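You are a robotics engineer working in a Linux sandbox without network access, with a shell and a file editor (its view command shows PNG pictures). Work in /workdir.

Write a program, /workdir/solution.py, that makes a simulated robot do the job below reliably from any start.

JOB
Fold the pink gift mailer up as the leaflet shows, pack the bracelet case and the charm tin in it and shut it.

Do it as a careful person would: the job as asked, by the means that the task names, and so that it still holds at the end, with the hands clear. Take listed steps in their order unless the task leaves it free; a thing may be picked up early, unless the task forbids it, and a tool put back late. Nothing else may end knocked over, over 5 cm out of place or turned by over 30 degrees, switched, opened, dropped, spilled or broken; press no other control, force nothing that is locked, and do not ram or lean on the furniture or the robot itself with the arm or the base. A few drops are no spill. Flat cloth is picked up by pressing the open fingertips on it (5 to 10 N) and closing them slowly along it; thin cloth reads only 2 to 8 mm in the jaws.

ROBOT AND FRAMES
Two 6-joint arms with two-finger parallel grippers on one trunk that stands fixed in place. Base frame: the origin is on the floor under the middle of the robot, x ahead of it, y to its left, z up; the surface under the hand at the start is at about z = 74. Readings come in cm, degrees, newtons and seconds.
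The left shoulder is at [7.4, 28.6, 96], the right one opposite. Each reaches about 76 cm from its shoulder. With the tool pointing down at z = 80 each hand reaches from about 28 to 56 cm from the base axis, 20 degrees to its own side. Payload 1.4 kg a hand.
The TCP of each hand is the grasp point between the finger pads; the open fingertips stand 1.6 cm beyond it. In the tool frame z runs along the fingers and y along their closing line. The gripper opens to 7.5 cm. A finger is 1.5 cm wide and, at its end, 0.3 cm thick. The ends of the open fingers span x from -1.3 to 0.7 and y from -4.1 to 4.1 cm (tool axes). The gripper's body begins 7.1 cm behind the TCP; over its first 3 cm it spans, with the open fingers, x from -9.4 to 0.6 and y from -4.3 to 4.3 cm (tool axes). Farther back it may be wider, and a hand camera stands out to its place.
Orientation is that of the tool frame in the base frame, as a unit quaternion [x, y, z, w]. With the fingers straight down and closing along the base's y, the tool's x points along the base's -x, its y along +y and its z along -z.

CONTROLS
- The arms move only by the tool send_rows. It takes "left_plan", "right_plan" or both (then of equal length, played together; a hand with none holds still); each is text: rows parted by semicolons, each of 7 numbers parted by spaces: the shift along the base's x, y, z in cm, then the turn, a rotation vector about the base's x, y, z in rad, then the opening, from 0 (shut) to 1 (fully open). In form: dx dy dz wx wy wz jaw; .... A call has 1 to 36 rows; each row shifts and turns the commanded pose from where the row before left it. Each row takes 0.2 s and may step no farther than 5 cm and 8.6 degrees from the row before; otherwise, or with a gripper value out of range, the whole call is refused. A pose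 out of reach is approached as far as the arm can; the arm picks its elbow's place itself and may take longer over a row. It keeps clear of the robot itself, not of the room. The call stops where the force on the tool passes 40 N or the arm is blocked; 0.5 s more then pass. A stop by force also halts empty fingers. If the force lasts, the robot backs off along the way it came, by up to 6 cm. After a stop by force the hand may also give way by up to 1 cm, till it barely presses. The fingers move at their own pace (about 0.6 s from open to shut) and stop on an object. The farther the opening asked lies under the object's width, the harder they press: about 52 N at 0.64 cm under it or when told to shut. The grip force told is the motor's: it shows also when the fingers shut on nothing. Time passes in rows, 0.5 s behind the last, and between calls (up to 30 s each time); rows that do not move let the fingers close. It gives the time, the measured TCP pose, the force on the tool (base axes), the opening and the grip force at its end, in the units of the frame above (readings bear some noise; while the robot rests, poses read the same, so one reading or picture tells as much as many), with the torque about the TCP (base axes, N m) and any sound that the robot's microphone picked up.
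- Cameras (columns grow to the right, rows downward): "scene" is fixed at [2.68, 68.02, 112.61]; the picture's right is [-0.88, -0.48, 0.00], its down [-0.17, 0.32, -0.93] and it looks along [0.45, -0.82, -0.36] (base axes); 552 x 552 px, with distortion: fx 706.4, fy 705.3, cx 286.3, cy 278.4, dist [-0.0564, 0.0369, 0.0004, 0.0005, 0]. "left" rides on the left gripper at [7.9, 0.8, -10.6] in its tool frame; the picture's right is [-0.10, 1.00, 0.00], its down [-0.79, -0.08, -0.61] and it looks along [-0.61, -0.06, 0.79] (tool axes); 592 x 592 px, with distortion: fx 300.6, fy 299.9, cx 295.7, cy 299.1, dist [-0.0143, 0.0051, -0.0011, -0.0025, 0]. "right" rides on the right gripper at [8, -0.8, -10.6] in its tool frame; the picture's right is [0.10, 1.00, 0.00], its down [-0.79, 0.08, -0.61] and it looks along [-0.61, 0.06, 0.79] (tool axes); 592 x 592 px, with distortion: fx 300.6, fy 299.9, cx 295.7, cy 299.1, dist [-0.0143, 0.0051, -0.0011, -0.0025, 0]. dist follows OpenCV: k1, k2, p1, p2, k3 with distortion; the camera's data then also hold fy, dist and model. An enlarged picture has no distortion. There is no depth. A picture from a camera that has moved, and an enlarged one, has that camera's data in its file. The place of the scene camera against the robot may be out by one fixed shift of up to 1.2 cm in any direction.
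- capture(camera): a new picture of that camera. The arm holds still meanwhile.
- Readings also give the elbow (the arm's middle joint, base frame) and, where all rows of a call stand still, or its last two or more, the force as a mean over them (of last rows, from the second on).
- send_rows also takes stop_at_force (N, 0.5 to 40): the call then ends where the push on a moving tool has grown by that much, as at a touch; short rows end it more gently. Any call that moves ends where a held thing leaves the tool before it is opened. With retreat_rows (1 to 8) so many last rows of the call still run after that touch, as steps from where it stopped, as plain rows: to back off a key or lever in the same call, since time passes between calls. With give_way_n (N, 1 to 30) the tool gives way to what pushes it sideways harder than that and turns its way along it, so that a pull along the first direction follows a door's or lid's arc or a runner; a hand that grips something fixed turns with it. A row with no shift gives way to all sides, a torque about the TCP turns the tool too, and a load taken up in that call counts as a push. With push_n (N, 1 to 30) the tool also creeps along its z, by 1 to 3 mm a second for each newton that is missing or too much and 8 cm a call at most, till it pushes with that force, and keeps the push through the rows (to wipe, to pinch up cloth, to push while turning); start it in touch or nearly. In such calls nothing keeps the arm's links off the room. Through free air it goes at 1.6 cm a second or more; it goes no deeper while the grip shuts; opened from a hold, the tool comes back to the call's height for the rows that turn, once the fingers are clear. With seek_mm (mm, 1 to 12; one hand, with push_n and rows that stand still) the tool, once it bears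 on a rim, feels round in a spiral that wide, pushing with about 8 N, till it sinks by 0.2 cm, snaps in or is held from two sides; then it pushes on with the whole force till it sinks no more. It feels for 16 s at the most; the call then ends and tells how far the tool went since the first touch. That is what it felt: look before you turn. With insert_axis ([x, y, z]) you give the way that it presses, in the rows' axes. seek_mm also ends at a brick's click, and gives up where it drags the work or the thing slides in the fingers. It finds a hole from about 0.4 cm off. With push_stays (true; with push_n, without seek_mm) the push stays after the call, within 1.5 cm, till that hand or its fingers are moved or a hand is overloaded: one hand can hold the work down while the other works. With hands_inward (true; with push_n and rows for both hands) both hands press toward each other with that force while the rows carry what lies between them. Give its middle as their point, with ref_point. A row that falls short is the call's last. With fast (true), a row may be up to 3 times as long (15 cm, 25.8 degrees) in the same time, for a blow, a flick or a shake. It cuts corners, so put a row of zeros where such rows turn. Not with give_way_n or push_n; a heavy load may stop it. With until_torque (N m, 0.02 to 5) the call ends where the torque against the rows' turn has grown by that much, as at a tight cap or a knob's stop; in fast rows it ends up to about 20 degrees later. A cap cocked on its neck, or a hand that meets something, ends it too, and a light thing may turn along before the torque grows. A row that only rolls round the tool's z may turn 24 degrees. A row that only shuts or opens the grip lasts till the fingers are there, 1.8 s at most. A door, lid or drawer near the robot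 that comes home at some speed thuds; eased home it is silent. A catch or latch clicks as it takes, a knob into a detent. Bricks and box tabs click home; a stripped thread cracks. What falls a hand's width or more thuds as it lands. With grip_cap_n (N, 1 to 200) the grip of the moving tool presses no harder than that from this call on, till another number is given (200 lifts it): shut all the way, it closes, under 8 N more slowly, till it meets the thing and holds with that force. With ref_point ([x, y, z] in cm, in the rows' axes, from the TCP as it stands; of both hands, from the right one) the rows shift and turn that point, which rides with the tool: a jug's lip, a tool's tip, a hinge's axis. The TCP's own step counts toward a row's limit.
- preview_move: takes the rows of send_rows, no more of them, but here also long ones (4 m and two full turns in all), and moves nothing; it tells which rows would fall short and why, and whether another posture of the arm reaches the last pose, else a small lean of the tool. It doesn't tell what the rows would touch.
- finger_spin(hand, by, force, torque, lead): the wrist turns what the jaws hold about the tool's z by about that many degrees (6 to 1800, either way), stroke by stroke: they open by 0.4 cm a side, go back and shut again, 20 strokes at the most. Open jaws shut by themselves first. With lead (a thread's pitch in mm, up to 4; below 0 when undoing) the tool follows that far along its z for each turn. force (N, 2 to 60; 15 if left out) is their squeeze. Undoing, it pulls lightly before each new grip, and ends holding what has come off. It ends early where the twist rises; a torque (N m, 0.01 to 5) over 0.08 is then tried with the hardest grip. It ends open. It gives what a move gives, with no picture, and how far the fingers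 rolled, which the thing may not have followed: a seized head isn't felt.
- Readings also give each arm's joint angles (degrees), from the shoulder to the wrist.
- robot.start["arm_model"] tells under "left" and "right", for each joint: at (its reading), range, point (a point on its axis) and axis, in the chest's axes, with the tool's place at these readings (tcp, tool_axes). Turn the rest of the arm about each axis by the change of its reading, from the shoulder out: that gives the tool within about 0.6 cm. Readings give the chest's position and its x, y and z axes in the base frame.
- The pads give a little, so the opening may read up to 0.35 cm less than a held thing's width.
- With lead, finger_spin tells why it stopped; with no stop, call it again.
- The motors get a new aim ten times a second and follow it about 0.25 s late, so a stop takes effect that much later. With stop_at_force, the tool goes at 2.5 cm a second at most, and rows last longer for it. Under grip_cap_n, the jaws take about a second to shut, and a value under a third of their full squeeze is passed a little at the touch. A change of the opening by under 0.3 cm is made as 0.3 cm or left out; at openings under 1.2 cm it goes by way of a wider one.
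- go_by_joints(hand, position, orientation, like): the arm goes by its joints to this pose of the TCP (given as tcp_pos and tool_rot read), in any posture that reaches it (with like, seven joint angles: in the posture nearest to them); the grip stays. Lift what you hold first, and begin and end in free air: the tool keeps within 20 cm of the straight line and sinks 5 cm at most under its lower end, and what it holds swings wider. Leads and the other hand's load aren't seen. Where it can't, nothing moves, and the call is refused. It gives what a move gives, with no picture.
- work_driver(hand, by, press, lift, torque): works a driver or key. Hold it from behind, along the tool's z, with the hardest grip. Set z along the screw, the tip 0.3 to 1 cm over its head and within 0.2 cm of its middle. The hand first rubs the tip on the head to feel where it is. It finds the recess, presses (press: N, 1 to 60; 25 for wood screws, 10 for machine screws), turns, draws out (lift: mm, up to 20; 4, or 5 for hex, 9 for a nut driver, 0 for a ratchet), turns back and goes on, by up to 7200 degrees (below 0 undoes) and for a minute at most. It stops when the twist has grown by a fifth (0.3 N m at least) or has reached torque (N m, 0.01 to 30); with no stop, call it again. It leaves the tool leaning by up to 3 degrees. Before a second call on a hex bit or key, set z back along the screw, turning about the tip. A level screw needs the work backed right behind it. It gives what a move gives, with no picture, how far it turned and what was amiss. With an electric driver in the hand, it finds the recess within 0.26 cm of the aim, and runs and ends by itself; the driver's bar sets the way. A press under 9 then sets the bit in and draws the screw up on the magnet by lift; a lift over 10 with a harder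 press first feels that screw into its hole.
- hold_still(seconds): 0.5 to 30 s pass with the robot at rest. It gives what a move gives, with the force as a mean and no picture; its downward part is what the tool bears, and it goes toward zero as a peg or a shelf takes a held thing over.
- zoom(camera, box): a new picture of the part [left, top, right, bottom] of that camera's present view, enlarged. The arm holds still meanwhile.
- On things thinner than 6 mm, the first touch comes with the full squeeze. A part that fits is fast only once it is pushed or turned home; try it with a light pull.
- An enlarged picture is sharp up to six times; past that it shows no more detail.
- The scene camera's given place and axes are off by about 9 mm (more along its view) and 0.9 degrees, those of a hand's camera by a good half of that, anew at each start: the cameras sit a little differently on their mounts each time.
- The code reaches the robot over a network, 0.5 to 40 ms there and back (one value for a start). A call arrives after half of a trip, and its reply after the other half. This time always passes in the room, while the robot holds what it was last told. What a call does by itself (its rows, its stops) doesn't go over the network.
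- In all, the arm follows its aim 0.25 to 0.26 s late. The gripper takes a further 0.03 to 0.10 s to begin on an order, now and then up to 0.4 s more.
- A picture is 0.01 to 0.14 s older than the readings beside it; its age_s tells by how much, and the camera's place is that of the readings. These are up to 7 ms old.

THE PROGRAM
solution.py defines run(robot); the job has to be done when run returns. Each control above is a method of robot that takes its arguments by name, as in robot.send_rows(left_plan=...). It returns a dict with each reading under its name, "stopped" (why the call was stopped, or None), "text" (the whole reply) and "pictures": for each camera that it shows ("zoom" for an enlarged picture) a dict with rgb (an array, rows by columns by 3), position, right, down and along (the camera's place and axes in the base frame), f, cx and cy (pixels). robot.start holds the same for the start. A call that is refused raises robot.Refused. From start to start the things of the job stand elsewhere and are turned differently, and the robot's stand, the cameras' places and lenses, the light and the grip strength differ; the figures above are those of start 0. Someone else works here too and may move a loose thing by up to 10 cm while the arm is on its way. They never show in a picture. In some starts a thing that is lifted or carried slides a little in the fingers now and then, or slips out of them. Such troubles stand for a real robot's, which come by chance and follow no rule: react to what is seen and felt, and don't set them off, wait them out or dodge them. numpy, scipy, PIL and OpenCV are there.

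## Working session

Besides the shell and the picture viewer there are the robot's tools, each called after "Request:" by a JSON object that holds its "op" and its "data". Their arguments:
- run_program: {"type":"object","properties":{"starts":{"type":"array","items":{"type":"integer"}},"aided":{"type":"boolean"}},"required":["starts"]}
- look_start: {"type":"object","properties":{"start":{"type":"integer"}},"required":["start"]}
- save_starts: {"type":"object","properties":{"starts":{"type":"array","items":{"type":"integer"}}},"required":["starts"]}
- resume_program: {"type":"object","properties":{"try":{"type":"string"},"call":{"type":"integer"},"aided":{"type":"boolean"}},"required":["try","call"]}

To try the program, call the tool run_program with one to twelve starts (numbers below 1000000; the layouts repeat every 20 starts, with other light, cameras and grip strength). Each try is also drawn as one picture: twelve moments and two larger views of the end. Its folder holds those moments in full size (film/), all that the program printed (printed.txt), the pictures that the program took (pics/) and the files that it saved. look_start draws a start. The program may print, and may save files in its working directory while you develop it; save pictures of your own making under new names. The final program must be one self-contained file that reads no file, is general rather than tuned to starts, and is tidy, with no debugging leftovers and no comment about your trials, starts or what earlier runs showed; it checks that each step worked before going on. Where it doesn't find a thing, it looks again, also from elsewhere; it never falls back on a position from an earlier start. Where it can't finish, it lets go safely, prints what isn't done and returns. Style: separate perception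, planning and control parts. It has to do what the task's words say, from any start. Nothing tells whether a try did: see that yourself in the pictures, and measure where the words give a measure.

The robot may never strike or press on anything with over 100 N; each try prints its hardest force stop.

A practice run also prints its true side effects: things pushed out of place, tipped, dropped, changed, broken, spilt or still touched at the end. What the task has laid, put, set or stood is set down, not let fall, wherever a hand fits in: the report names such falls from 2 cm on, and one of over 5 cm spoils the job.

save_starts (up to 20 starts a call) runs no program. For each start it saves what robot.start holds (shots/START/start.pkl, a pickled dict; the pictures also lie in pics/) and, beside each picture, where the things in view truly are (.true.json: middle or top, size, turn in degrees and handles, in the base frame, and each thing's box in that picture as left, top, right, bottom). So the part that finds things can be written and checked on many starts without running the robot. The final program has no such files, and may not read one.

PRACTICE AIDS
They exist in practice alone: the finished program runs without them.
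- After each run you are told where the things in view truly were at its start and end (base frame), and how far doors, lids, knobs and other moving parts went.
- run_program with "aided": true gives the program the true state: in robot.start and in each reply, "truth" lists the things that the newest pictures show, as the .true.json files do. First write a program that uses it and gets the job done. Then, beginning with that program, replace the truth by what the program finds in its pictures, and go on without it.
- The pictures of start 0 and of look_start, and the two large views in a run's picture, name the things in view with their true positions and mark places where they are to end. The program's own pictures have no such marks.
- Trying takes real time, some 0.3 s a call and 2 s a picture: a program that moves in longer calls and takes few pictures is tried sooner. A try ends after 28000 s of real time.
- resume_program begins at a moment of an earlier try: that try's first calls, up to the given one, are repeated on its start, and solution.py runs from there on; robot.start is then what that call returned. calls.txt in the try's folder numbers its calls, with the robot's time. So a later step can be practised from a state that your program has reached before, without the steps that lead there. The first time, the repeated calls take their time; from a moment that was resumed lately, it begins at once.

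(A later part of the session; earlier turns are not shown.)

View /tmp/a.png

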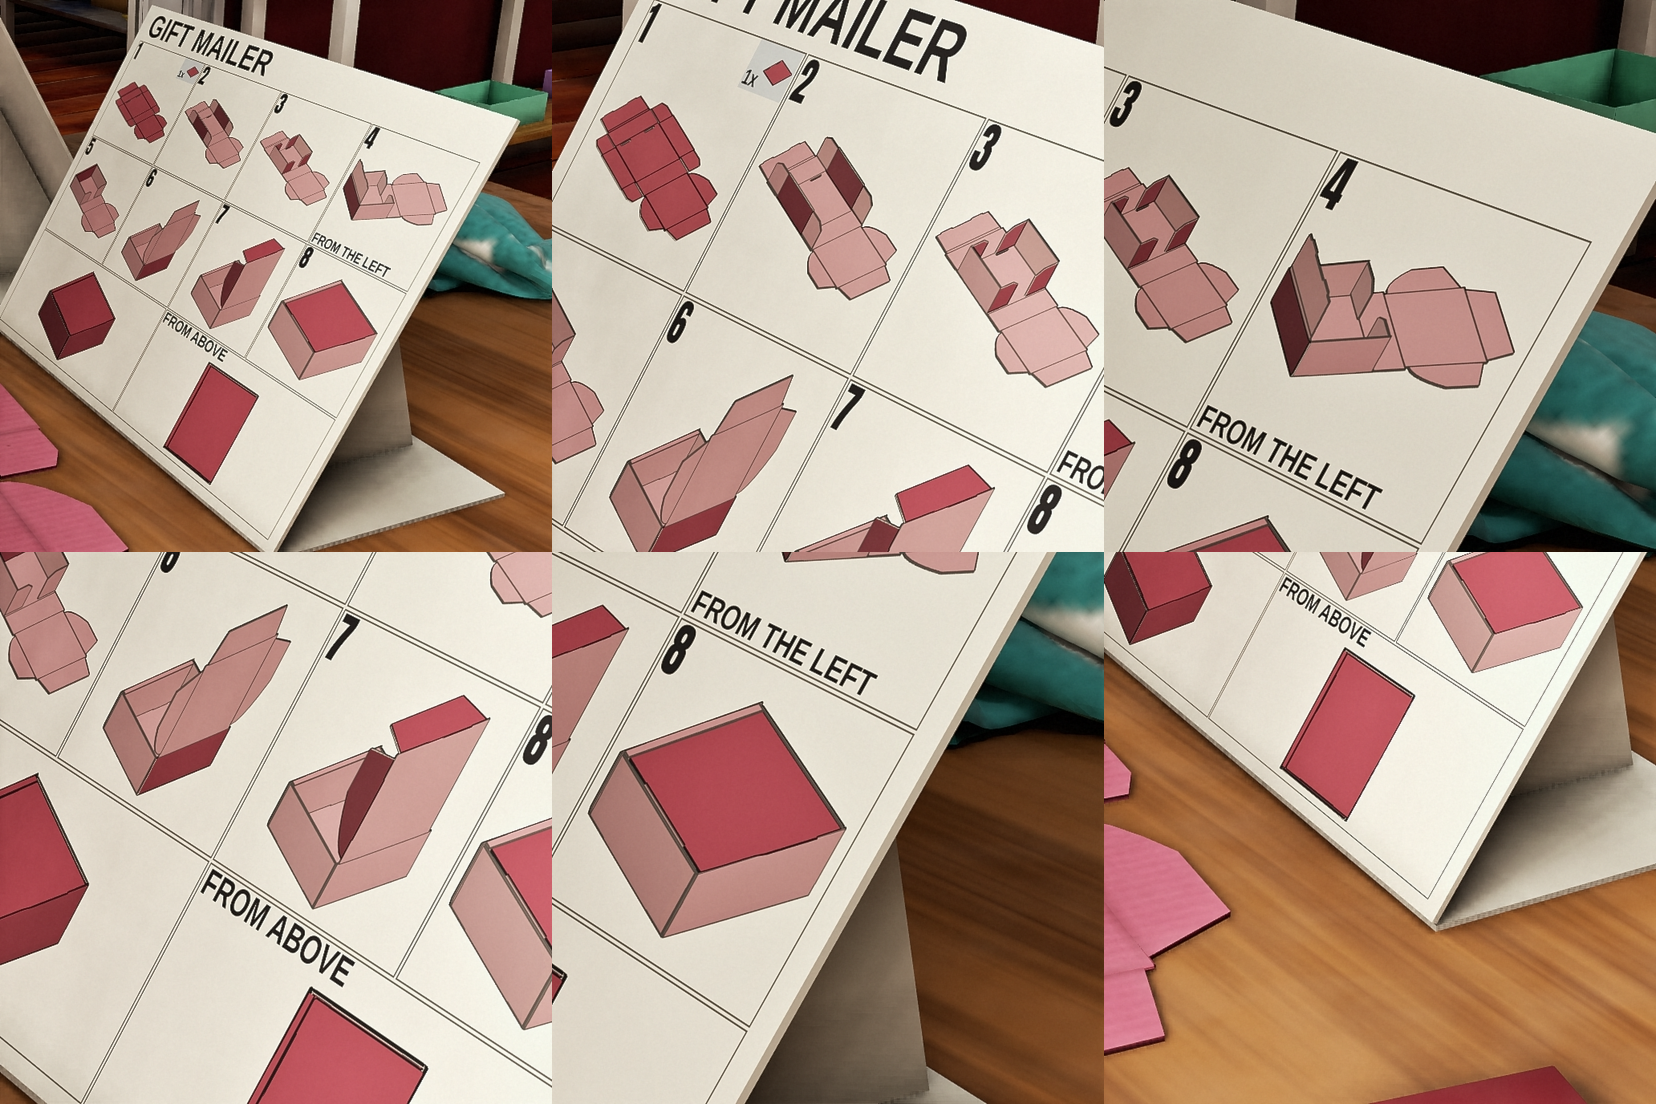

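```bash
cd /workdir; mkdir -p dev; cat > dev/geo.py <<'E'
import json,numpy as np,collections
D=collections.defaultdict(list)
poses={}
for i in range(20):
    T={}
    for c in ['scene','left','right']:
        for t in json.load(open(f'shots/{i}/pics/000_{c}.true.json'))['things']: T[t['name']]=t
    m=T['pink gift mailer']; c=np.array(m['centre'][:2]); a=np.radians(m['yaw']-180)
    # refine angle with lid flap
    for n in ['pink gift mailer lid flap','pink gift mailer lid']:
        if n in T:
            d=c-np.array(T[n]['centre'][:2]); a=np.arctan2(d[1],d[0])-np.pi/2; break
    R=np.array([[np.cos(a),np.sin(a)],[-np.sin(a),np.cos(a)]])
    poses[i]=(c,np.degrees(a))
    for n,t in T.items():
        for k in ['centre','pivot','top']:
            if k in t: D[n,k].append(R@(np.array(t[k][:2])-c))
        if 'handles' in t: D[n,'handle'].append(R@(np.array(t['handles'][0][:2])-c))
    print(i,c,round(np.degrees(a),1),'case',(R@(np.array(T['bracelet case']['centre'][:2])-c)).round(1),'tin',(R@(np.array(T['charm tin']['centre'][:2])-c)).round(1), (R@(np.array(T['mailer leaflet']['centre'][:2])-c)).round(1) if 'mailer leaflet' in T else '')
for k in sorted(D): print(k,np.mean(D[k],0).round(2),np.std(D[k],0).round(2),len(D[k]))
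E
python3 dev/geo.py; python3 -c "
import pickle
for i in range(20):
    d=pickle.load(open(f'shots/{i}/start.pkl','rb'))
    print(i,d['left_tcp_pos'],d['right_tcp_pos'],d['chest position'],d['pictures']['scene']['position'],d['pictures']['scene']['f'],d['pictures']['left']['f'], d['arm_model']['left']['point'][0])
"
```

```text
0 [41.2 -7.4] -24.9 case [ 29.8 -32.3] tin [-13.4  27.6] 
1 [43.4 15.3] -331.0 case [-22.2 -33.2] tin [28.7 27. ] 
2 [33.1 -1. ] 25.3 case [ -4.8 -43. ] tin [12.6 27.3] 
3 [31.2  3.2] 10.2 case [-12.2 -46.1] tin [15.1 37. ] 
4 [45.8  0.4] -2.9 case [ 21.5 -43.4] tin [-7.6 28.7] 
5 [36.6  1.1] -22.1 case [ 22.  -39.1] tin [-12.3  26.8] 
6 [41.1  7.3] 10.7 case [-19.3 -39.2] tin [ 3.8 29.5] 
7 [35.2 -0.4] -1.1 case [ -0.2 -40.8] tin [12.9 17.5] [32.3 -9.3]
8 [40.2 -0.7] -14.6 case [ 16.5 -34.8] tin [ 1.8 32.5] 
9 [38.3 -3. ] 17.7 case [-17.2 -45.5] tin [15.5 22.1] 
10 [32.3 10.9] -6.7 case [  6.8 -39.9] tin [-3.2 28.1] 
11 [32.3 -1.7] -11.7 case [ 12.7 -43.1] tin [-12.9  29.7] [ 30.6 -16.3]
12 [45.3  4.5] -19.6 case [ 32.6 -43.1] tin [-15.9  37. ] 
13 [36.3 -1.9] 10.3 case [ -1.7 -57.7] tin [-8.5 28.6] 
14 [38.2  3.9] -2.7 case [  5.7 -44.4] tin [-1.3 29.8] 
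15 [42.7  2.5] -11.1 case [ 14.3 -44.1] tin [-7.6 33.3] 
16 [39.7  8.4] 6.5 case [  1.3 -45.5] tin [-0.4 32.9] 
17 [33.8  0.1] -29.4 case [ 20.5 -26.1] tin [-7.4 39. ] 
18 [40.1  6.6] 20.6 case [ -6.9 -44.7] tin [16.7 30.3] 
19 [47.6 19.2] 13.8 case [ -9.2 -41.6] tin [11.7 26.1] 
('bracelet case', 'centre') [  4.5  -41.38] [15.97  6.33] 20
('charm tin', 'centre') [ 1.42 29.54] [12.27  4.87] 20
('mailer leaflet', 'centre') [ 31.47 -12.8 ] [0.82 3.54] 2
('pink gift mailer', 'centre') [0. 0.] [0. 0.] 20
('pink gift mailer back wall', 'centre') [-1.000e-02 -1.053e+01] [0.03 0.05] 18
('pink gift mailer back wall', 'pivot') [-0.01 -7.66] [0.04 0.04] 18
('pink gift mailer front wall', 'centre') [-0.   10.53] [0.04 0.05] 19
('pink gift mailer front wall', 'pivot') [-0.02  7.65] [0.04 0.03] 19
('pink gift mailer inner wall', 'centre') [-0.02 16.86] [0.05 0.04] 19
('pink gift mailer inner wall', 'handle') [-0.02 18.86] [0.05 0.05] 19
('pink gift mailer inner wall', 'pivot') [ 0.   14.02] [0.05 0.04] 19
('pink gift mailer inside', 'top') [-0.01 -0.18] [0.03 0.04] 20
('pink gift mailer left back ear', 'centre') [ 11.51 -10.26] [0.03 0.04] 14
('pink gift mailer left back ear', 'handle') [ 10.39 -12.53] [0.03 0.06] 14
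('pink gift mailer left back ear', 'pivot') [11.58 -7.33] [0.03 0.06] 14
('pink gift mailer left front ear', 'centre') [11.5  10.26] [0.04 0.05] 13
('pink gift mailer left front ear', 'handle') [10.38 12.51] [0.04 0.04] 13
('pink gift mailer left front ear', 'pivot') [11.57  7.31] [0.04 0.05] 13
('pink gift mailer left lid wing', 'centre') [ 10.36 -20.85] [0.04 0.05] 8
('pink gift mailer left lid wing', 'handle') [ 12.28 -22.26] [0.03 0.04] 8
('pink gift mailer left lid wing', 'pivot') [  8.21 -20.55] [0.03 0.04] 8
('pink gift mailer left side', 'centre') [11.51 -0.02] [0.03 0.04] 12
('pink gift mailer left side', 'pivot') [ 8.65 -0.  ] [0.05 0.05] 12
('pink gift mailer lid', 'centre') [-2.000e-02 -2.053e+01] [0.02 0.03] 15
('pink gift mailer lid', 'pivot') [ -0.   -13.37] [0.03 0.04] 15
('pink gift mailer lid flap', 'centre') [ -0.   -30.07] [0.   0.04] 16
('pink gift mailer lid flap', 'handle') [ -0.   -31.77] [0.04 0.05] 16
('pink gift mailer lid flap', 'pivot') [ 1.000e-02 -2.767e+01] [0.04 0.03] 16
('pink gift mailer right back ear', 'centre') [-11.5  -10.26] [0.03 0.05] 18
('pink gift mailer right back ear', 'handle') [-11.08 -12.53] [0.04 0.03] 18
('pink gift mailer right back ear', 'pivot') [-11.58  -7.34] [0.03 0.04] 18
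('pink gift mailer right front ear', 'centre') [-11.51  10.24] [0.05 0.04] 19
('pink gift mailer right front ear', 'handle') [-11.08  12.52] [0.05 0.04] 19
('pink gift mailer right front ear', 'pivot') [-11.59   7.32] [0.05 0.04] 19
('pink gift mailer right lid wing', 'centre') [-10.38 -20.87] [0.03 0.04] 19
('pink gift mailer right lid wing', 'handle') [-12.3  -22.26] [0.03 0.04] 19
('pink gift mailer right lid wing', 'pivot') [ -8.18 -20.54] [0.04 0.04] 19
('pink gift mailer right side', 'centre') [-11.53   0.  ] [0.04 0.05] 18
('pink gift mailer right side', 'pivot') [-8.65  0.  ] [0.03 0.03] 18
('pink gift mailer wall top', 'centre') [-0.   13.71] [0.05 0.03] 20
('pink gift mailer wall top', 'pivot') [-1.000e-02  1.334e+01] [0.05 0.05] 20
0 [27.03, 4.51, 95.18] [35.98, -26.42, 95.16] [-0.01, 0.01, 96.0] [  2.68  68.02 112.61] 706.4 300.6 [6.0, 30.0, -4.09]
1 [20.12, 51.8, 101.65] [29.97, -39.08, 95.19] [-0.01, -0.01, 96.02] [-61.23 123.14 158.62] 706.4 300.6 [6.0, 30.0, -4.09]
2 [31.96, 9.68, 95.2] [29.99, -14.7, 101.5] [0.01, 0.01, 96.01] [  3.96 -88.78 109.16] 706.4 300.6 [6.0, 30.0, -4.09]
3 [31.29, 11.83, 95.18] [33.69, -51.15, 95.29] [0.01, -0.01, 95.99] [ 20.55  91.38 114.53] 673.3 300.6 [6.0, 30.0, -4.09]
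4 [32.55, 8.48, 95.18] [31.55, -54.19, 95.22] [0.04, 0.0, 95.99] [ 13.93  78.47 112.26] 706.4 300.6 [6.0, 30.0, -4.09]
5 [32.15, 9.1, 95.23] [31.01, -12.53, 95.18] [-0.01, -0.01, 96.01] [  -1.05 -115.55  137.17] 706.4 300.6 [6.0, 30.0, -4.09]
6 [35.69, 17.12, 95.17] [31.56, -11.06, 95.21] [0.01, 0.01, 96.01] [ 18.86 -79.96 125.96] 468.3 300.6 [6.0, 30.0, -4.09]
7 [27.94, 43.15, 98.06] [32.78, -22.1, 97.45] [0.0, 0.0, 96.01] [ 16.75 -86.75 114.7 ] 576.5 300.6 [6.0, 30.0, -4.09]
8 [30.91, 12.53, 95.21] [29.27, -16.19, 97.68] [-0.0, 0.01, 95.99] [  2.67 -80.32 107.82] 583.0 300.6 [6.0, 30.0, -4.09]
9 [26.37, 7.34, 98.78] [28.08, -57.1, 95.27] [-0.01, -0.01, 96.0] [ 11.75 100.85 120.25] 706.4 300.6 [6.0, 30.0, -4.09]
10 [28.41, 17.98, 101.19] [27.23, -3.45, 98.7] [0.0, -0.0, 96.0] [ 18.36 -79.28 105.79] 544.0 300.6 [6.0, 30.0, -4.09]
11 [31.54, 11.24, 98.98] [36.22, -23.52, 95.18] [0.01, 0.0, 96.0] [ -2.52  77.18 106.54] 706.4 300.6 [6.0, 30.0, -4.09]
12 [30.93, 12.56, 99.74] [33.81, -51.25, 95.29] [0.01, -0.02, 95.98] [ -7.77 -86.92 110.14] 437.2 300.6 [6.0, 30.0, -4.09]
13 [27.2, 3.69, 97.46] [27.15, -57.97, 95.22] [0.01, -0.01, 96.0] [ -13.47 -136.64  130.49] 706.4 300.6 [6.0, 30.0, -4.09]
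14 [35.45, 17.84, 95.16] [30.09, -14.5, 100.0] [0.0, 0.02, 95.99] [  5.37  82.49 114.03] 706.4 300.6 [6.0, 30.0, -4.09]
15 [31.58, 10.85, 95.2] [30.26, -14.11, 99.45] [0.02, 0.03, 96.0] [  3.97 -83.99 120.32] 706.4 300.6 [6.0, 30.0, -4.09]
16 [30.16, 14.35, 99.11] [35.28, -48.63, 95.01] [0.01, -0.01, 96.0] [  0.97 -87.44 107.96] 706.4 300.6 [6.0, 30.0, -4.09]
17 [34.77, 18.75, 95.17] [26.08, -8.08, 100.92] [0.03, -0.01, 95.99] [ -10.93 -111.41  116.51] 706.4 300.6 [6.0, 30.0, -4.09]
18 [24.38, 48.5, 98.1] [27.57, -44.04, 95.13] [0.02, 0.01, 96.0] [ -28.03 -148.09  121.23] 706.4 300.6 [6.0, 30.0, -4.09]
19 [30.77, 24.82, 95.15] [29.82, -39.36, 95.04] [-0.01, -0.0, 96.0] [ 30.45 122.13 141.1 ] 706.4 300.6 [6.0, 30.0, -4.09]
```

View /tmp/m_left.png

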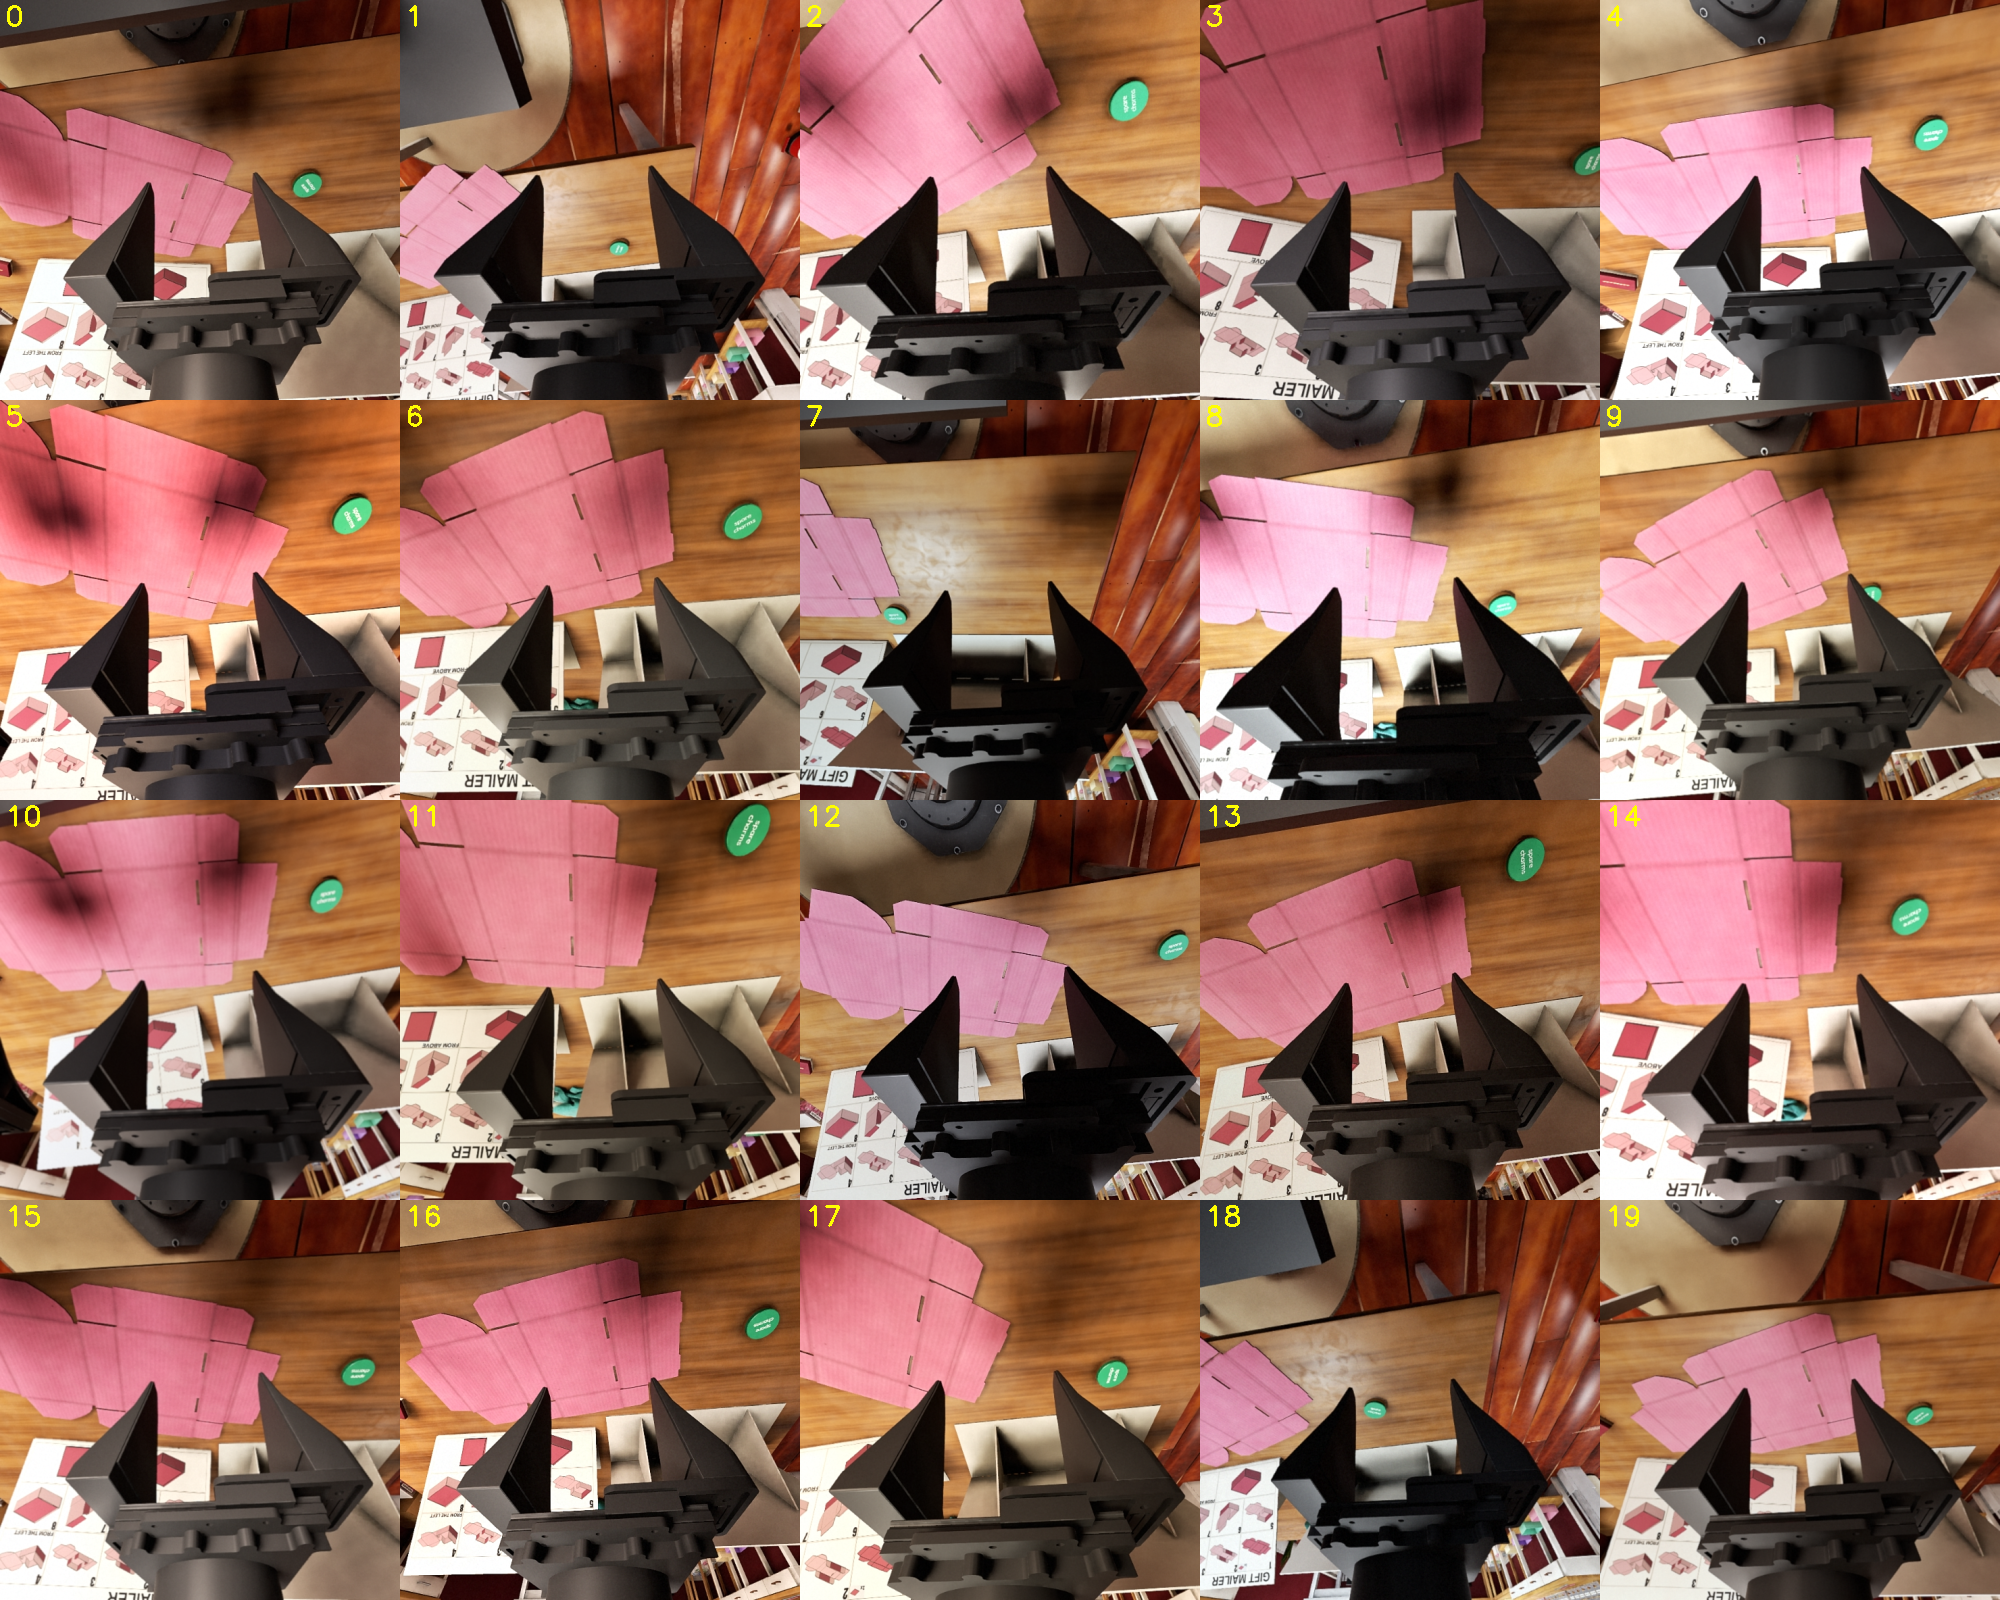

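```bash
cd /workdir; cat > solution.py <<'E'
import cv2, numpy as np, os, time, sys
from scipy.spatial.transform import Rotation as Ro
def show(tag, r):
    print(tag, 't', r['t'], 'stop', r['stopped'], list(r['pictures']) if 'pictures' in r else None, len(r.get('truth', [])))
    for h in ('left', 'right'):
        print('   ', h, r[h+'_tcp_pos'], (Ro.from_quat(r[h+'_tool_rot'])*Ro.from_quat([0,1,0,0]).inv()).as_rotvec(degrees=True).round(2), r[h+'_force'], r[h+'_grip_width'], r[h+'_joint angles'])
def rows(d, w, jaw, n):
    return '; '.join(['%.4f %.4f %.4f %.5f %.5f %.5f %.3f' % (*(np.array(d)/n), *(np.array(w)/n), jaw)]*n)
def run(robot):
    print(os.getcwd(), os.path.exists('/workdir/dev/geo.py'), sys.version)
    t0 = time.time()
    show('start', robot.start)
    r = robot.send_rows(left_plan=rows([0,0,0],[0,0,0],1,3)); show('still', r); print(r['text']); print(time.time()-t0)
    r = robot.send_rows(left_plan=rows([0,0,0],[0,0,0],1,3)); show('still', r); print(time.time()-t0)
    L = np.array(robot.start['left_tcp_pos']); R = np.array(robot.start['right_tcp_pos'])
    r = robot.send_rows(left_plan=rows(np.array([42,8,92])-L,[0,0,0],1,15), right_plan=rows(np.array([42,-22,92])-R,[0,0,0],1,15)); show('mv', r); print(time.time()-t0)
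    for i in range(3):
        r = robot.send_rows(left_plan=rows([0,0,0],[0,0,0],1,3), right_plan=rows([0,0,0],[0,0,0],1,3)); show('still', r)
    for c in ('left', 'right'):
        r = robot.capture(camera=c); print(time.time()-t0); print(r['text']); print(r.keys())
    for i in range(6):
        r = robot.send_rows(left_plan=rows([0.2,0,0],[0,0,0],1,1), right_plan=rows([0,0,-0.2],[0,0,0],1,1)); show('small', r)
    for i in range(6):
        r = robot.send_rows(left_plan=rows([-0.2,0,0],[0,0,0],1,1), right_plan=rows([0,0,0.2],[0,0,0],1,1)); show('small', r)
    r = robot.preview_move(left_plan=rows([0,0,-10],[0.8,0,0],1,10)); print(r)
    r = robot.send_rows(left_plan=rows([-8,8,0],[0,0,-1.3],0,15), right_plan=rows([-8,14,-4],[0,0,1.3],0,15)); show('mv', r); print(time.time()-t0)
    for c in ('left', 'right', 'scene'):
        r = robot.capture(camera=c); print(time.time()-t0)
E
```

```text
(no output)
```

Request:
{"op": "run_program", "data": {"starts": [7], "aided": true}}

```text
start 7: the program ran to its end; ended at 22 s after 25 calls; force stops 0; side effects: none; picture: runs/003_start7/film.png
truly, at the start (base frame, cm): pink gift mailer middle [35.2, -0.4, 74.1], turned 179.0 degrees; bracelet case middle [34.2, -41.2, 74.9], turned -102.0 degrees; pink gift mailer inside top [35.2, -0.6, 74.3], turned 179.0 degrees; charm tin middle [48.4, 16.8, 74.8], turned 94.0 degrees; pink gift mailer lid middle [34.8, -20.9, 74.1], turned to 0.0 degrees (shut 90.0, open 0.0); pink gift mailer lid flap middle [34.6, -30.5, 74.1], turned to 0.0 degrees (shut 90.0, open 0.0); pink gift mailer right lid wing middle [24.4, -21.1, 74.1], turned to 0.0 degrees (shut 90.0, open 0.0); pink gift mailer back wall middle [35.0, -10.9, 74.1], turned to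 -0.0 degrees (shut 90.0, open 0.0); pink gift mailer left lid wing middle [45.2, -21.5, 74.1], turned to 0.0 degrees (shut 90.0, open 0.0); pink gift mailer right back ear middle [23.5, -10.4, 74.1], turned to 0.0 degrees (shut 90.0, open 0.0); pink gift mailer left back ear middle [46.5, -10.9, 74.1], turned to 0.0 degrees (shut 90.0, open 0.0); pink gift mailer right side middle [23.7, -0.2, 74.1], turned to -0.0 degrees (shut 90.0, open 0.0); pink gift mailer left side middle [46.7, -0.7, 74.1], turned to -0.0 degrees (shut 90.0, open 0.0); pink gift mailer inner wall middle [35.6, 16.4, 74.1], turned to -0.0 degrees (shut 90.0, open 0.0); pink gift mailer wall top middle [35.5, 13.3, 74.1], turned to -0.0 degrees (shut 90.0, open 0.0); mailer leaflet middle [67.3, -10.3, 87.3], turned -90.0 degrees
truly, at the end (base frame, cm): pink gift mailer middle [35.2, -0.4, 74.1], turned 179.0 degrees; bracelet case middle [34.2, -41.2, 74.9], turned -102.0 degrees; pink gift mailer inside top [35.2, -0.6, 74.3], turned 179.0 degrees; charm tin middle [48.4, 16.8, 74.8], turned 94.0 degrees; pink gift mailer back wall middle [35.0, -10.9, 74.1], turned to -0.0 degrees (shut 90.0, open 0.0); pink gift mailer right back ear middle [23.5, -10.4, 74.1], turned to 0.0 degrees (shut 90.0, open 0.0); pink gift mailer inner wall middle [35.6, 16.4, 74.1], turned to -0.0 degrees (shut 90.0, open 0.0); pink gift mailer wall top middle [35.5, 13.3, 74.1], turned to -0.0 degrees (shut 90.0, open 0.0); pink gift mailer left back ear middle [46.5, -10.9, 74.1], turned to 0.0 degrees (shut 90.0, open 0.0); pink gift mailer lid middle [34.8, -20.9, 74.1], turned to 0.0 degrees (shut 90.0, open 0.0); pink gift mailer front wall middle [35.4, 10.1, 74.1], turned to -0.0 degrees (shut 90.0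, open 0.0); pink gift mailer right side middle [23.7, -0.2, 74.1], turned to -0.0 degrees (shut 90.0, open 0.0); pink gift mailer left side middle [46.7, -0.7, 74.1], turned to -0.0 degrees (shut 90.0, open 0.0); pink gift mailer right lid wing middle [24.4, -21.1, 74.1], turned to 0.0 degrees (shut 90.0, open 0.0); pink gift mailer right front ear middle [23.9, 10.1, 74.1], turned to -0.0 degrees (shut 90.0, open 0.0); pink gift mailer left lid wing middle [45.2, -21.5, 74.1], turned to 0.0 degrees (shut 90.0, open 0.0)
truly, parts that move: pink gift mailer lid turns from 90 (shut) to 0 (open) degrees: 0 at the start, 0 to 0 on the way, 0 at the end; pink gift mailer lid flap turns from 90 (shut) to 0 (open) degrees: 0 at the start, 0 to 0 on the way, 0 at the end; pink gift mailer right lid wing turns from 90 (shut) to 0 (open) degrees: 0 at the start, 0 to 0 on the way, 0 at the end; pink gift mailer back wall turns from 90 (shut) to 0 (open) degrees: -0 at the start, -0 to -0 on the way, -0 at the end; pink gift mailer left lid wing turns from 90 (shut) to 0 (open) degrees: 0 at the start, 0 to 0 on the way, 0 at the end; pink gift mailer right back ear turns from 90 (shut) to 0 (open) degrees: 0 at the start, 0 to 0 on the way, 0 at the end; pink gift mailer left back ear turns from 90 (shut) to 0 (open) degrees: 0 at the start, 0 to 0 on the way, 0 at the end; pink gift mailer right side turns from 90 (shut) to 0 (open) degrees: -0 at the start, -0 to -0 on the way, -0 at the end
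dles': [[45.9, 11.9, 74.1]], 'moves': 'turns', 'axis': [1.0, -0.02, 0.0], 'pivot': [47.0, 6.7, 74.1], 'now': -0.0, 'shut_open': [90.0, 0.0]}, {'name': 'pink gift mailer front wall', 'centre': [35.4, 10.1, 74.1], 'moves': 'turns', 'axis': [1.0, -0.02, 0.0], 'pivot': [35.4, 7.2, 74.1], 'now': -0.0, 'shut_open': [90.0, 0.0]}, {'name': 'pink gift mailer lid', 'centre': [34.8, -20.9, 74.1], 'moves': 'turns', 'axis': [-1.0, 0.02, 0.0], 'pivot': [35.0, -13.8, 74.1], 'now': 0.0, 'shut_open': [90.0, 0.0]}, {'name': 'pink gift mailer wall top', 'centre': [35.5, 13.3, 74.1], 'moves': 'turns', 'axis': [1.0, -0.02, 0.0], 'pivot': [35.5, 12.9, 74.1], 'now': -0.0, 'shut_open': [90.0, 0.0]}, {'name': 'pink gift mailer inner wall', 'centre': [35.6, 16.4, 74.1], 'handles': [[35.6, 18.4, 74.1]], 'moves': 'turns', 'axis': [1.0, -0.02, 0.0], 'pivot': [35.5, 13.6, 74.1], 'now': -0.0, 'shut_open': [90.0, 0.0]}, {'name': 'pink gift mailer left side', 'centre': [46.7, -0.7, 74.1], 'moves': 'turns', 'axis': [-0.02, -1.0, 0.0], 'pivot': [43.9, -0.6, 74.1], 'now': -0.0, 'shut_open': [90.0, 0.0]}, {'name': 'pink gift mailer lid flap', 'centre': [34.6, -30.5, 74.1], 'handles': [[34.6, -32.2, 74.1]], 'moves': 'turns', 'axis': [-1.0, 0.02, 0.0], 'pivot': [34.7, -28.1, 74.1], 'now': 0.0, 'shut_open': [90.0, 0.0]}, {'name': 'pink gift mailer left back ear', 'centre': [46.5, -10.9, 74.1], 'handles': [[45.4, -13.1, 74.1]], 'moves': 'turns', 'axis': [-1.0, 0.02, 0.0], 'pivot': [46.7, -8.0, 74.1], 'now': 0.0, 'shut_open': [90.0, 0.0]}, {'name': 'pink gift mailer back wall', 'centre': [35.0, -10.9, 74.1], 'moves': 'turns', 'axis': [-1.0, 0.02, 0.0], 'pivot': [35.1, -8.1, 74.1], 'now': -0.0, 'shut_open': [90.0, 0.0]}, {'name': 'pink gift mailer right lid wing', 'centre': [24.4, -21.1, 74.1], 'handles': [[22.5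, -22.4, 74.1]], 'moves': 'turns', 'axis': [0.02, 1.0, 0.0], 'pivot': [26.6, -20.8, 74.1], 'now': 0.0, 'shut_open': [90.0, 0.0]}, {'name': 'pink gift mailer right front ear', 'centre': [23.9, 10.1, 74.1], 'handles': [[24.4, 12.3, 74.1]], 'moves': 'turns', 'axis': [1.0, -0.02, 0.0], 'pivot': [23.8, 7.1, 74.1], 'now': -0.0, 'shut_open': [90.0, 0.0]}], 'pictures': {}}
mv t 21.6 stop None [] 16
    left [33.67, 16.05, 91.99] [  0.12   0.98 -72.59] [5.5, -2.0, 0.9] 0.0 [32.2, 17.4, 0.0, 98.3, 65.2, 90.3, -40.4]
    right [33.8, -7.97, 88.03] [ 0.86  0.37 73.99] [-3.8, -3.9, -0.1] 0.0 [41.8, 29.5, 0.0, 90.1, 60.7, 89.2, -32.2]
7.567346811294556
8.19596004486084
8.647096872329712
9.042773485183716
```

```bash
cd /workdir; d=$(ls -d runs/* | tail -1); cat $d/printed.txt | cut -c1-420; ls $d/pics
```

```text
/workdir/runs/003_start7 True 3.13.15 (main, Aug  5 2026, 12:25:43) [GCC 15.3.0]
start t 0.0 stop None ['scene', 'right', 'left'] 16
    left [27.94, 43.15, 98.06] [0.23 0.46 0.46] [0.9, -0.1, 0.0] 7.49 [-26.4, 5.1, 0.0, 99.2, 76.0, 90.4, -25.9]
    right [32.78, -22.1, 97.45] [ 0.34 -0.34  0.46] [0.3, -0.2, -0.3] 7.49 [14.2, 10.5, 0.0, 94.3, 74.9, 89.7, 13.6]
still t 1.2 stop None [] 16
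    left [27.92, 43.16, 98.06] [0.23 0.46 0.46] [0.9, -0.4, -1.1] 7.49 [-26.4, 5.1, 0.0, 99.2, 76.0, 90.4, -25.9]
    right [32.79, -22.09, 97.45] [ 0.34 -0.34  0.46] [0.9, 0.0, 0.8] 7.49 [14.1, 10.5, 0.0, 94.3, 74.9, 89.7, 13.6]
t: 1.2
left_tcp_pos: [27.92, 43.16, 98.06]
left_tool_rot: [-0.004, 1.0, 0.002, -0.004]
left_force: [0.9, -0.4, -1.1]
left_mean force: [-0.53, -0.16, 0.08]
left_ft_torque: [-0.02, -0.01, -0.02]
left_grip_width: 7.49
left_grasp_force: 0.2
left_joint angles: [-26.4, 5.1, 0.0, 99.2, 76.0, 90.4, -25.9]
left_elbow: [9.91, 31.91, 122.31]
right_tcp_pos: [32.79, -22.09, 97.45]
right_tool_rot: [-0.004, 1.0, 0.003, 0.003]
right_force: [0.9, 0.0, 0.8]
right_mean force: [-0.33, 0.04, 0.14]
right_ft_torque: [0.0, 0.01, 0.0]
right_grip_width: 7.49
right_grasp_force: 0.0
right_joint angles: [14.1, 10.5, 0.0, 94.3, 74.9, 89.7, 13.6]
right_elbow: [12.61, -28.31, 122.0]
left joints allow a turn about the tool's z of: [90.0, -150.0]
chest position: [0.0, 0.0, 96.01]
chest axes: [[1.0, 0.0, 0.0], [0.0, 1.0, 0.0], [0.0, 0.0, 1.0]]
0.26698899269104004
still t 2.3 stop None [] 16
    left [27.92, 43.16, 98.06] [0.23 0.46 0.46] [-0.2, -1.1, 0.7] 7.49 [-26.4, 5.1, 0.0, 99.2, 76.0, 90.4, -25.9]
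    right [32.79, -22.09, 97.45] [ 0.34 -0.34  0.46] [0.1, -0.4, -0.2] 7.49 [14.1, 10.5, 0.0, 94.3, 74.9, 89.7, 13.6]
0.5117902755737305
mv t 5.8 stop None [] 16
    left [42.45, 7.88, 92.16] [-0.69 -0.46 -0.34] [-6.2, 4.0, -1.4] 7.49 [28.3, 46.0, 0.0, 53.4, 79.8, 89.7, 28.0]
    right [41.81, -21.93, 92.29] [ 0.34 -0.23  0.  ] [-8.3, -1.7, -1.5] 7.49 [11.3, 31.4, 0.0, 77.3, 71.0, 89.7, 11.2]
1.297511339187622
still t 7.0 stop None [] 16
    left [42.15, 7.96, 92.21] [-0.23  0.23  0.  ] [-9.4, 5.3, -1.4] 7.49 [28.4, 46.2, 0.0, 53.2, 80.8, 89.7, 28.4]
    right [41.86, -21.91, 92.36] [ 0.34 -0.34  0.11] [-7.3, -0.7, -1.2] 7.49 [11.2, 31.5, 0.0, 77.1, 71.0, 89.7, 11.2]
still t 8.1 stop None [] 16
    left [42.16, 7.96, 92.21] [-0.23  0.23  0.  ] [-9.4, 3.7, -1.9] 7.49 [28.4, 46.2, 0.0, 53.2, 80.8, 89.7, 28.4]
    right [41.87, -21.91, 92.36] [ 0.34 -0.34  0.11] [-7.5, -0.3, -1.1] 7.49 [11.2, 31.5, 0.0, 77.1, 71.0, 89.7, 11.2]
still t 9.2 stop None [] 16
    left [42.16, 7.95, 92.21] [-0.34  0.23  0.11] [-7.6, 4.4, -1.0] 7.49 [28.4, 46.2, 0.0, 53.2, 80.8, 89.7, 28.4]
    right [41.87, -21.91, 92.36] [ 0.34 -0.34  0.11] [-6.3, -1.0, -1.3] 7.49 [11.2, 31.5, 0.0, 77.1, 71.0, 89.7, 11.2]
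3.7629029750823975
taken
dict_keys(['stopped', 'text', 'taken', 'truth', 'pictures'])
4.185731649398804
taken
dict_keys(['stopped', 'text', 'taken', 'truth', 'pictures'])
small t 10.0 stop None [] 16
    left [42.34, 7.91, 92.24] [-0.34  0.11  0.11] [-9.9, 4.3, -2.0] 7.49 [28.3, 46.7, 0.0, 52.2, 81.1, 89.7, 28.4]
    right [41.87, -21.89, 92.23] [ 0.34 -0.34  0.11] [-1.0, 1.1, 1.9] 7.49 [11.2, 31.6, 0.0, 77.2, 70.9, 89.7, 11.2]
small t 10.7 stop None [] 16
    left [42.49, 7.93, 92.16] [-0.34  0.23  0.23] [-9.3, 4.1, -2.2] 7.49 [28.2, 47.1, 0.0, 51.6, 81.3, 89.7, 28.4]
    right [41.89, -21.89, 92.02] [ 0.34 -0.34  0.11] [-1.4, -0.4, 1.8] 7.49 [11.3, 31.6, 0.0, 77.6, 70.4, 89.7, 11.2]
small t 11.5 stop None [] 16
    left [42.71, 7.93, 92.17] [-0.34  0.11  0.34] [-10.3, 4.8, -2.3] 7.49 [28.1, 47.6, 0.0, 50.7, 81.7, 89.7, 28.4]
    right [41.81, -21.88, 91.73] [ 0.34 -0.23  0.11] [0.6, 1.0, 1.2] 7.49 [11.3, 31.6, 0.0, 78.3, 69.9, 89.7, 11.2]
small t 12.2 stop None [] 16
    left [42.87, 7.87, 92.14] [-0.34  0.11  0.34] [-9.8, 5.7, -1.9] 7.49 [28.1, 48.3, 0.0, 49.5, 82.2, 89.7, 28.4]
    right [41.77, -21.89, 91.45] [ 0.34 -0.11  0.11] [1.1, 0.3, 1.8] 7.49 [11.3, 31.7, 0.0, 78.9, 69.2, 89.7, 11.2]
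small t 12.9 stop None [] 16
    left [43.2, 7.82, 92.15] [-0.34  0.    0.46] [-10.0, 4.2, -2.6] 7.49 [27.9, 49.2, 0.0, 47.9, 82.7, 89.7, 28.4]
    right [41.79, -21.91, 91.2] [ 0.34 -0.23  0.11] [-0.3, 0.3, 2.4] 7.49 [11.3, 31.7, 0.0, 79.4, 68.7, 89.7, 11.2]
small t 13.7 stop None [] 16
    left [43.35, 7.86, 92.05] [-0.34  0.11  0.57] [-10.6, 4.4, -2.3] 7.49 [27.8, 49.9, 0.0, 46.9, 83.2, 89.7, 28.4]
    right [41.84, -21.89, 91.1] [ 0.34 -0.34  0.11] [-0.8, 0.4, 2.8] 7.49 [11.3, 31.7, 0.0, 79.5, 68.3, 89.7, 11.2]
small t 14.4 stop None [] 16
    left [42.9, 8.07, 91.74] [0.34 1.26 0.57] [10.0, -5.7, 1.9] 7.49 [27.8, 49.6, 0.0, 48.2, 83.3, 89.7, 28.4]
    right [41.84, -21.87, 91.11] [ 0.46 -0.34  0.11] [-3.5, -0.5, -1.3] 7.49 [11.3, 31.7, 0.0, 79.5, 68.3, 89.7, 11.2]
small t 15.1 stop None [] 16
    left [42.71, 8.08, 91.74] [0.23 1.15 0.46] [10.5, -5.9, 1.7] 7.49 [27.9, 49.0, 0.0, 49.4, 82.7, 89.7, 28.4]
    right [41.87, -21.92, 91.16] [ 0.34 -0.46  0.11] [-1.6, 0.5, -1.1] 7.49 [11.3, 31.7, 0.0, 79.5, 68.4, 89.7, 11.2]
small t 15.8 stop None [] 16
    left [42.51, 8.14, 91.67] [0.34 1.26 0.46] [9.9, -5.3, 1.0] 7.49 [28.0, 48.3, 0.0, 50.9, 82.0, 89.7, 28.4]
    right [41.92, -21.88, 91.3] [ 0.34 -0.46  0.11] [-2.0, -0.8, -2.0] 7.49 [11.3, 31.7, 0.0, 79.1, 68.6, 89.7, 11.2]
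small t 16.6 stop None [] 16
    left [42.34, 8.11, 91.79] [0.23 1.15 0.34] [10.3, -5.3, 2.0] 7.49 [28.1, 47.8, 0.0, 51.5, 81.8, 89.7, 28.4]
    right [41.99, -21.85, 91.56] [ 0.34 -0.57  0.11] [-5.4, -0.8, -1.9] 7.49 [11.3, 31.7, 0.0, 78.5, 69.2, 89.7, 11.2]
small t 17.3 stop None [] 16
    left [42.09, 8.19, 91.84] [0.34 1.15 0.34] [9.7, -4.6, 1.1] 7.49 [28.2, 46.9, 0.0, 52.9, 81.3, 89.7, 28.4]
    right [42.04, -21.89, 91.83] [ 0.34 -0.57  0.11] [-4.3, -0.2, -1.7] 7.49 [11.2, 31.7, 0.0, 77.9, 69.7, 89.7, 11.2]
small t 18.0 stop None [] 16
    left [41.88, 8.15, 91.94] [0.23 1.15 0.11] [10.0, -4.9, 2.1] 7.49 [28.4, 46.2, 0.0, 53.9, 81.0, 89.7, 28.5]
    right [42.0, -21.84, 91.96] [ 0.34 -0.46  0.11] [-4.4, -1.0, -2.4] 7.49 [11.3, 31.7, 0.0, 77.7, 70.1, 89.7, 11.2]
{'stopped': None, 'text': 'left hand would fall short: row 4, 5, 6, 7, 8, 9, 10 (row 4: joint 4 at its end (1 is at the shoulder); short by 0.9 cm and 4.0 degrees; no clear posture reaches the last pose from here; it does with the tool turned by [-11.0, -7.0, -8.0] degrees about the base axes)', 'left hand would fall short': 'row 4, 5, 6, 7, 8, 9, 10 (row 4: joint 4 at its end (1 is at the shoulder); short by 0.9 cm 
mv t 21.6 stop None [] 16
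    left [33.67, 16.05, 91.99] [  0.12   0.98 -72.59] [5.5, -2.0, 0.9] 0.0 [32.2, 17.4, 0.0, 98.3, 65.2, 90.3, -40.4]
    right [33.8, -7.97, 88.03] [ 0.86  0.37 73.99] [-3.8, -3.9, -0.1] 0.0 [41.8, 29.5, 0.0, 90.1, 60.7, 89.2, -32.2]
7.567346811294556
8.19596004486084
8.647096872329712
9.042773485183716
000_left.json
000_left.png
000_right.json
000_right.png
000_scene.json
000_scene.png
008_left.json
008_left.png
009_right.json
009_right.png
027_left.json
027_left.png
028_right.json
028_right.png
029_scene.json
029_scene.png
```

```bash
cd /workdir; cat > dev/mont.py <<'E'
import sys,cv2,numpy as np,glob,os
def mont(files,out='/tmp/a.png',cols=3,size=592):
    ims=[]
    for f in files:
        im=cv2.imread(f); im=cv2.resize(im,(size,int(size*im.shape[0]/im.shape[1])),interpolation=cv2.INTER_AREA if im.shape[1]>size else cv2.INTER_CUBIC)
        cv2.putText(im,os.path.basename(f)[:-4],(5,18),0,0.55,(0,255,255),2); ims.append(im)
    H=max(i.shape[0] for i in ims)
    ims=[np.vstack([i,np.zeros((H-i.shape[0],size,3),np.uint8)]) for i in ims]
    while len(ims)%cols: ims.append(np.zeros_like(ims[0]))
    cv2.imwrite(out,np.vstack([np.hstack(ims[i:i+cols]) for i in range(0,len(ims),cols)]))
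if __name__=='__main__':
    a=sys.argv[1:]; cols=int(a[0]); size=int(a[1]); mont(a[2:],cols=cols,size=size)
E
d=runs/003_start7/pics; python3 dev/mont.py 3 592 $d/008_left.png $d/009_right.png $d/027_left.png $d/028_right.png $d/029_scene.png runs/003_start7/film/11*
```

```text
(no output)
```

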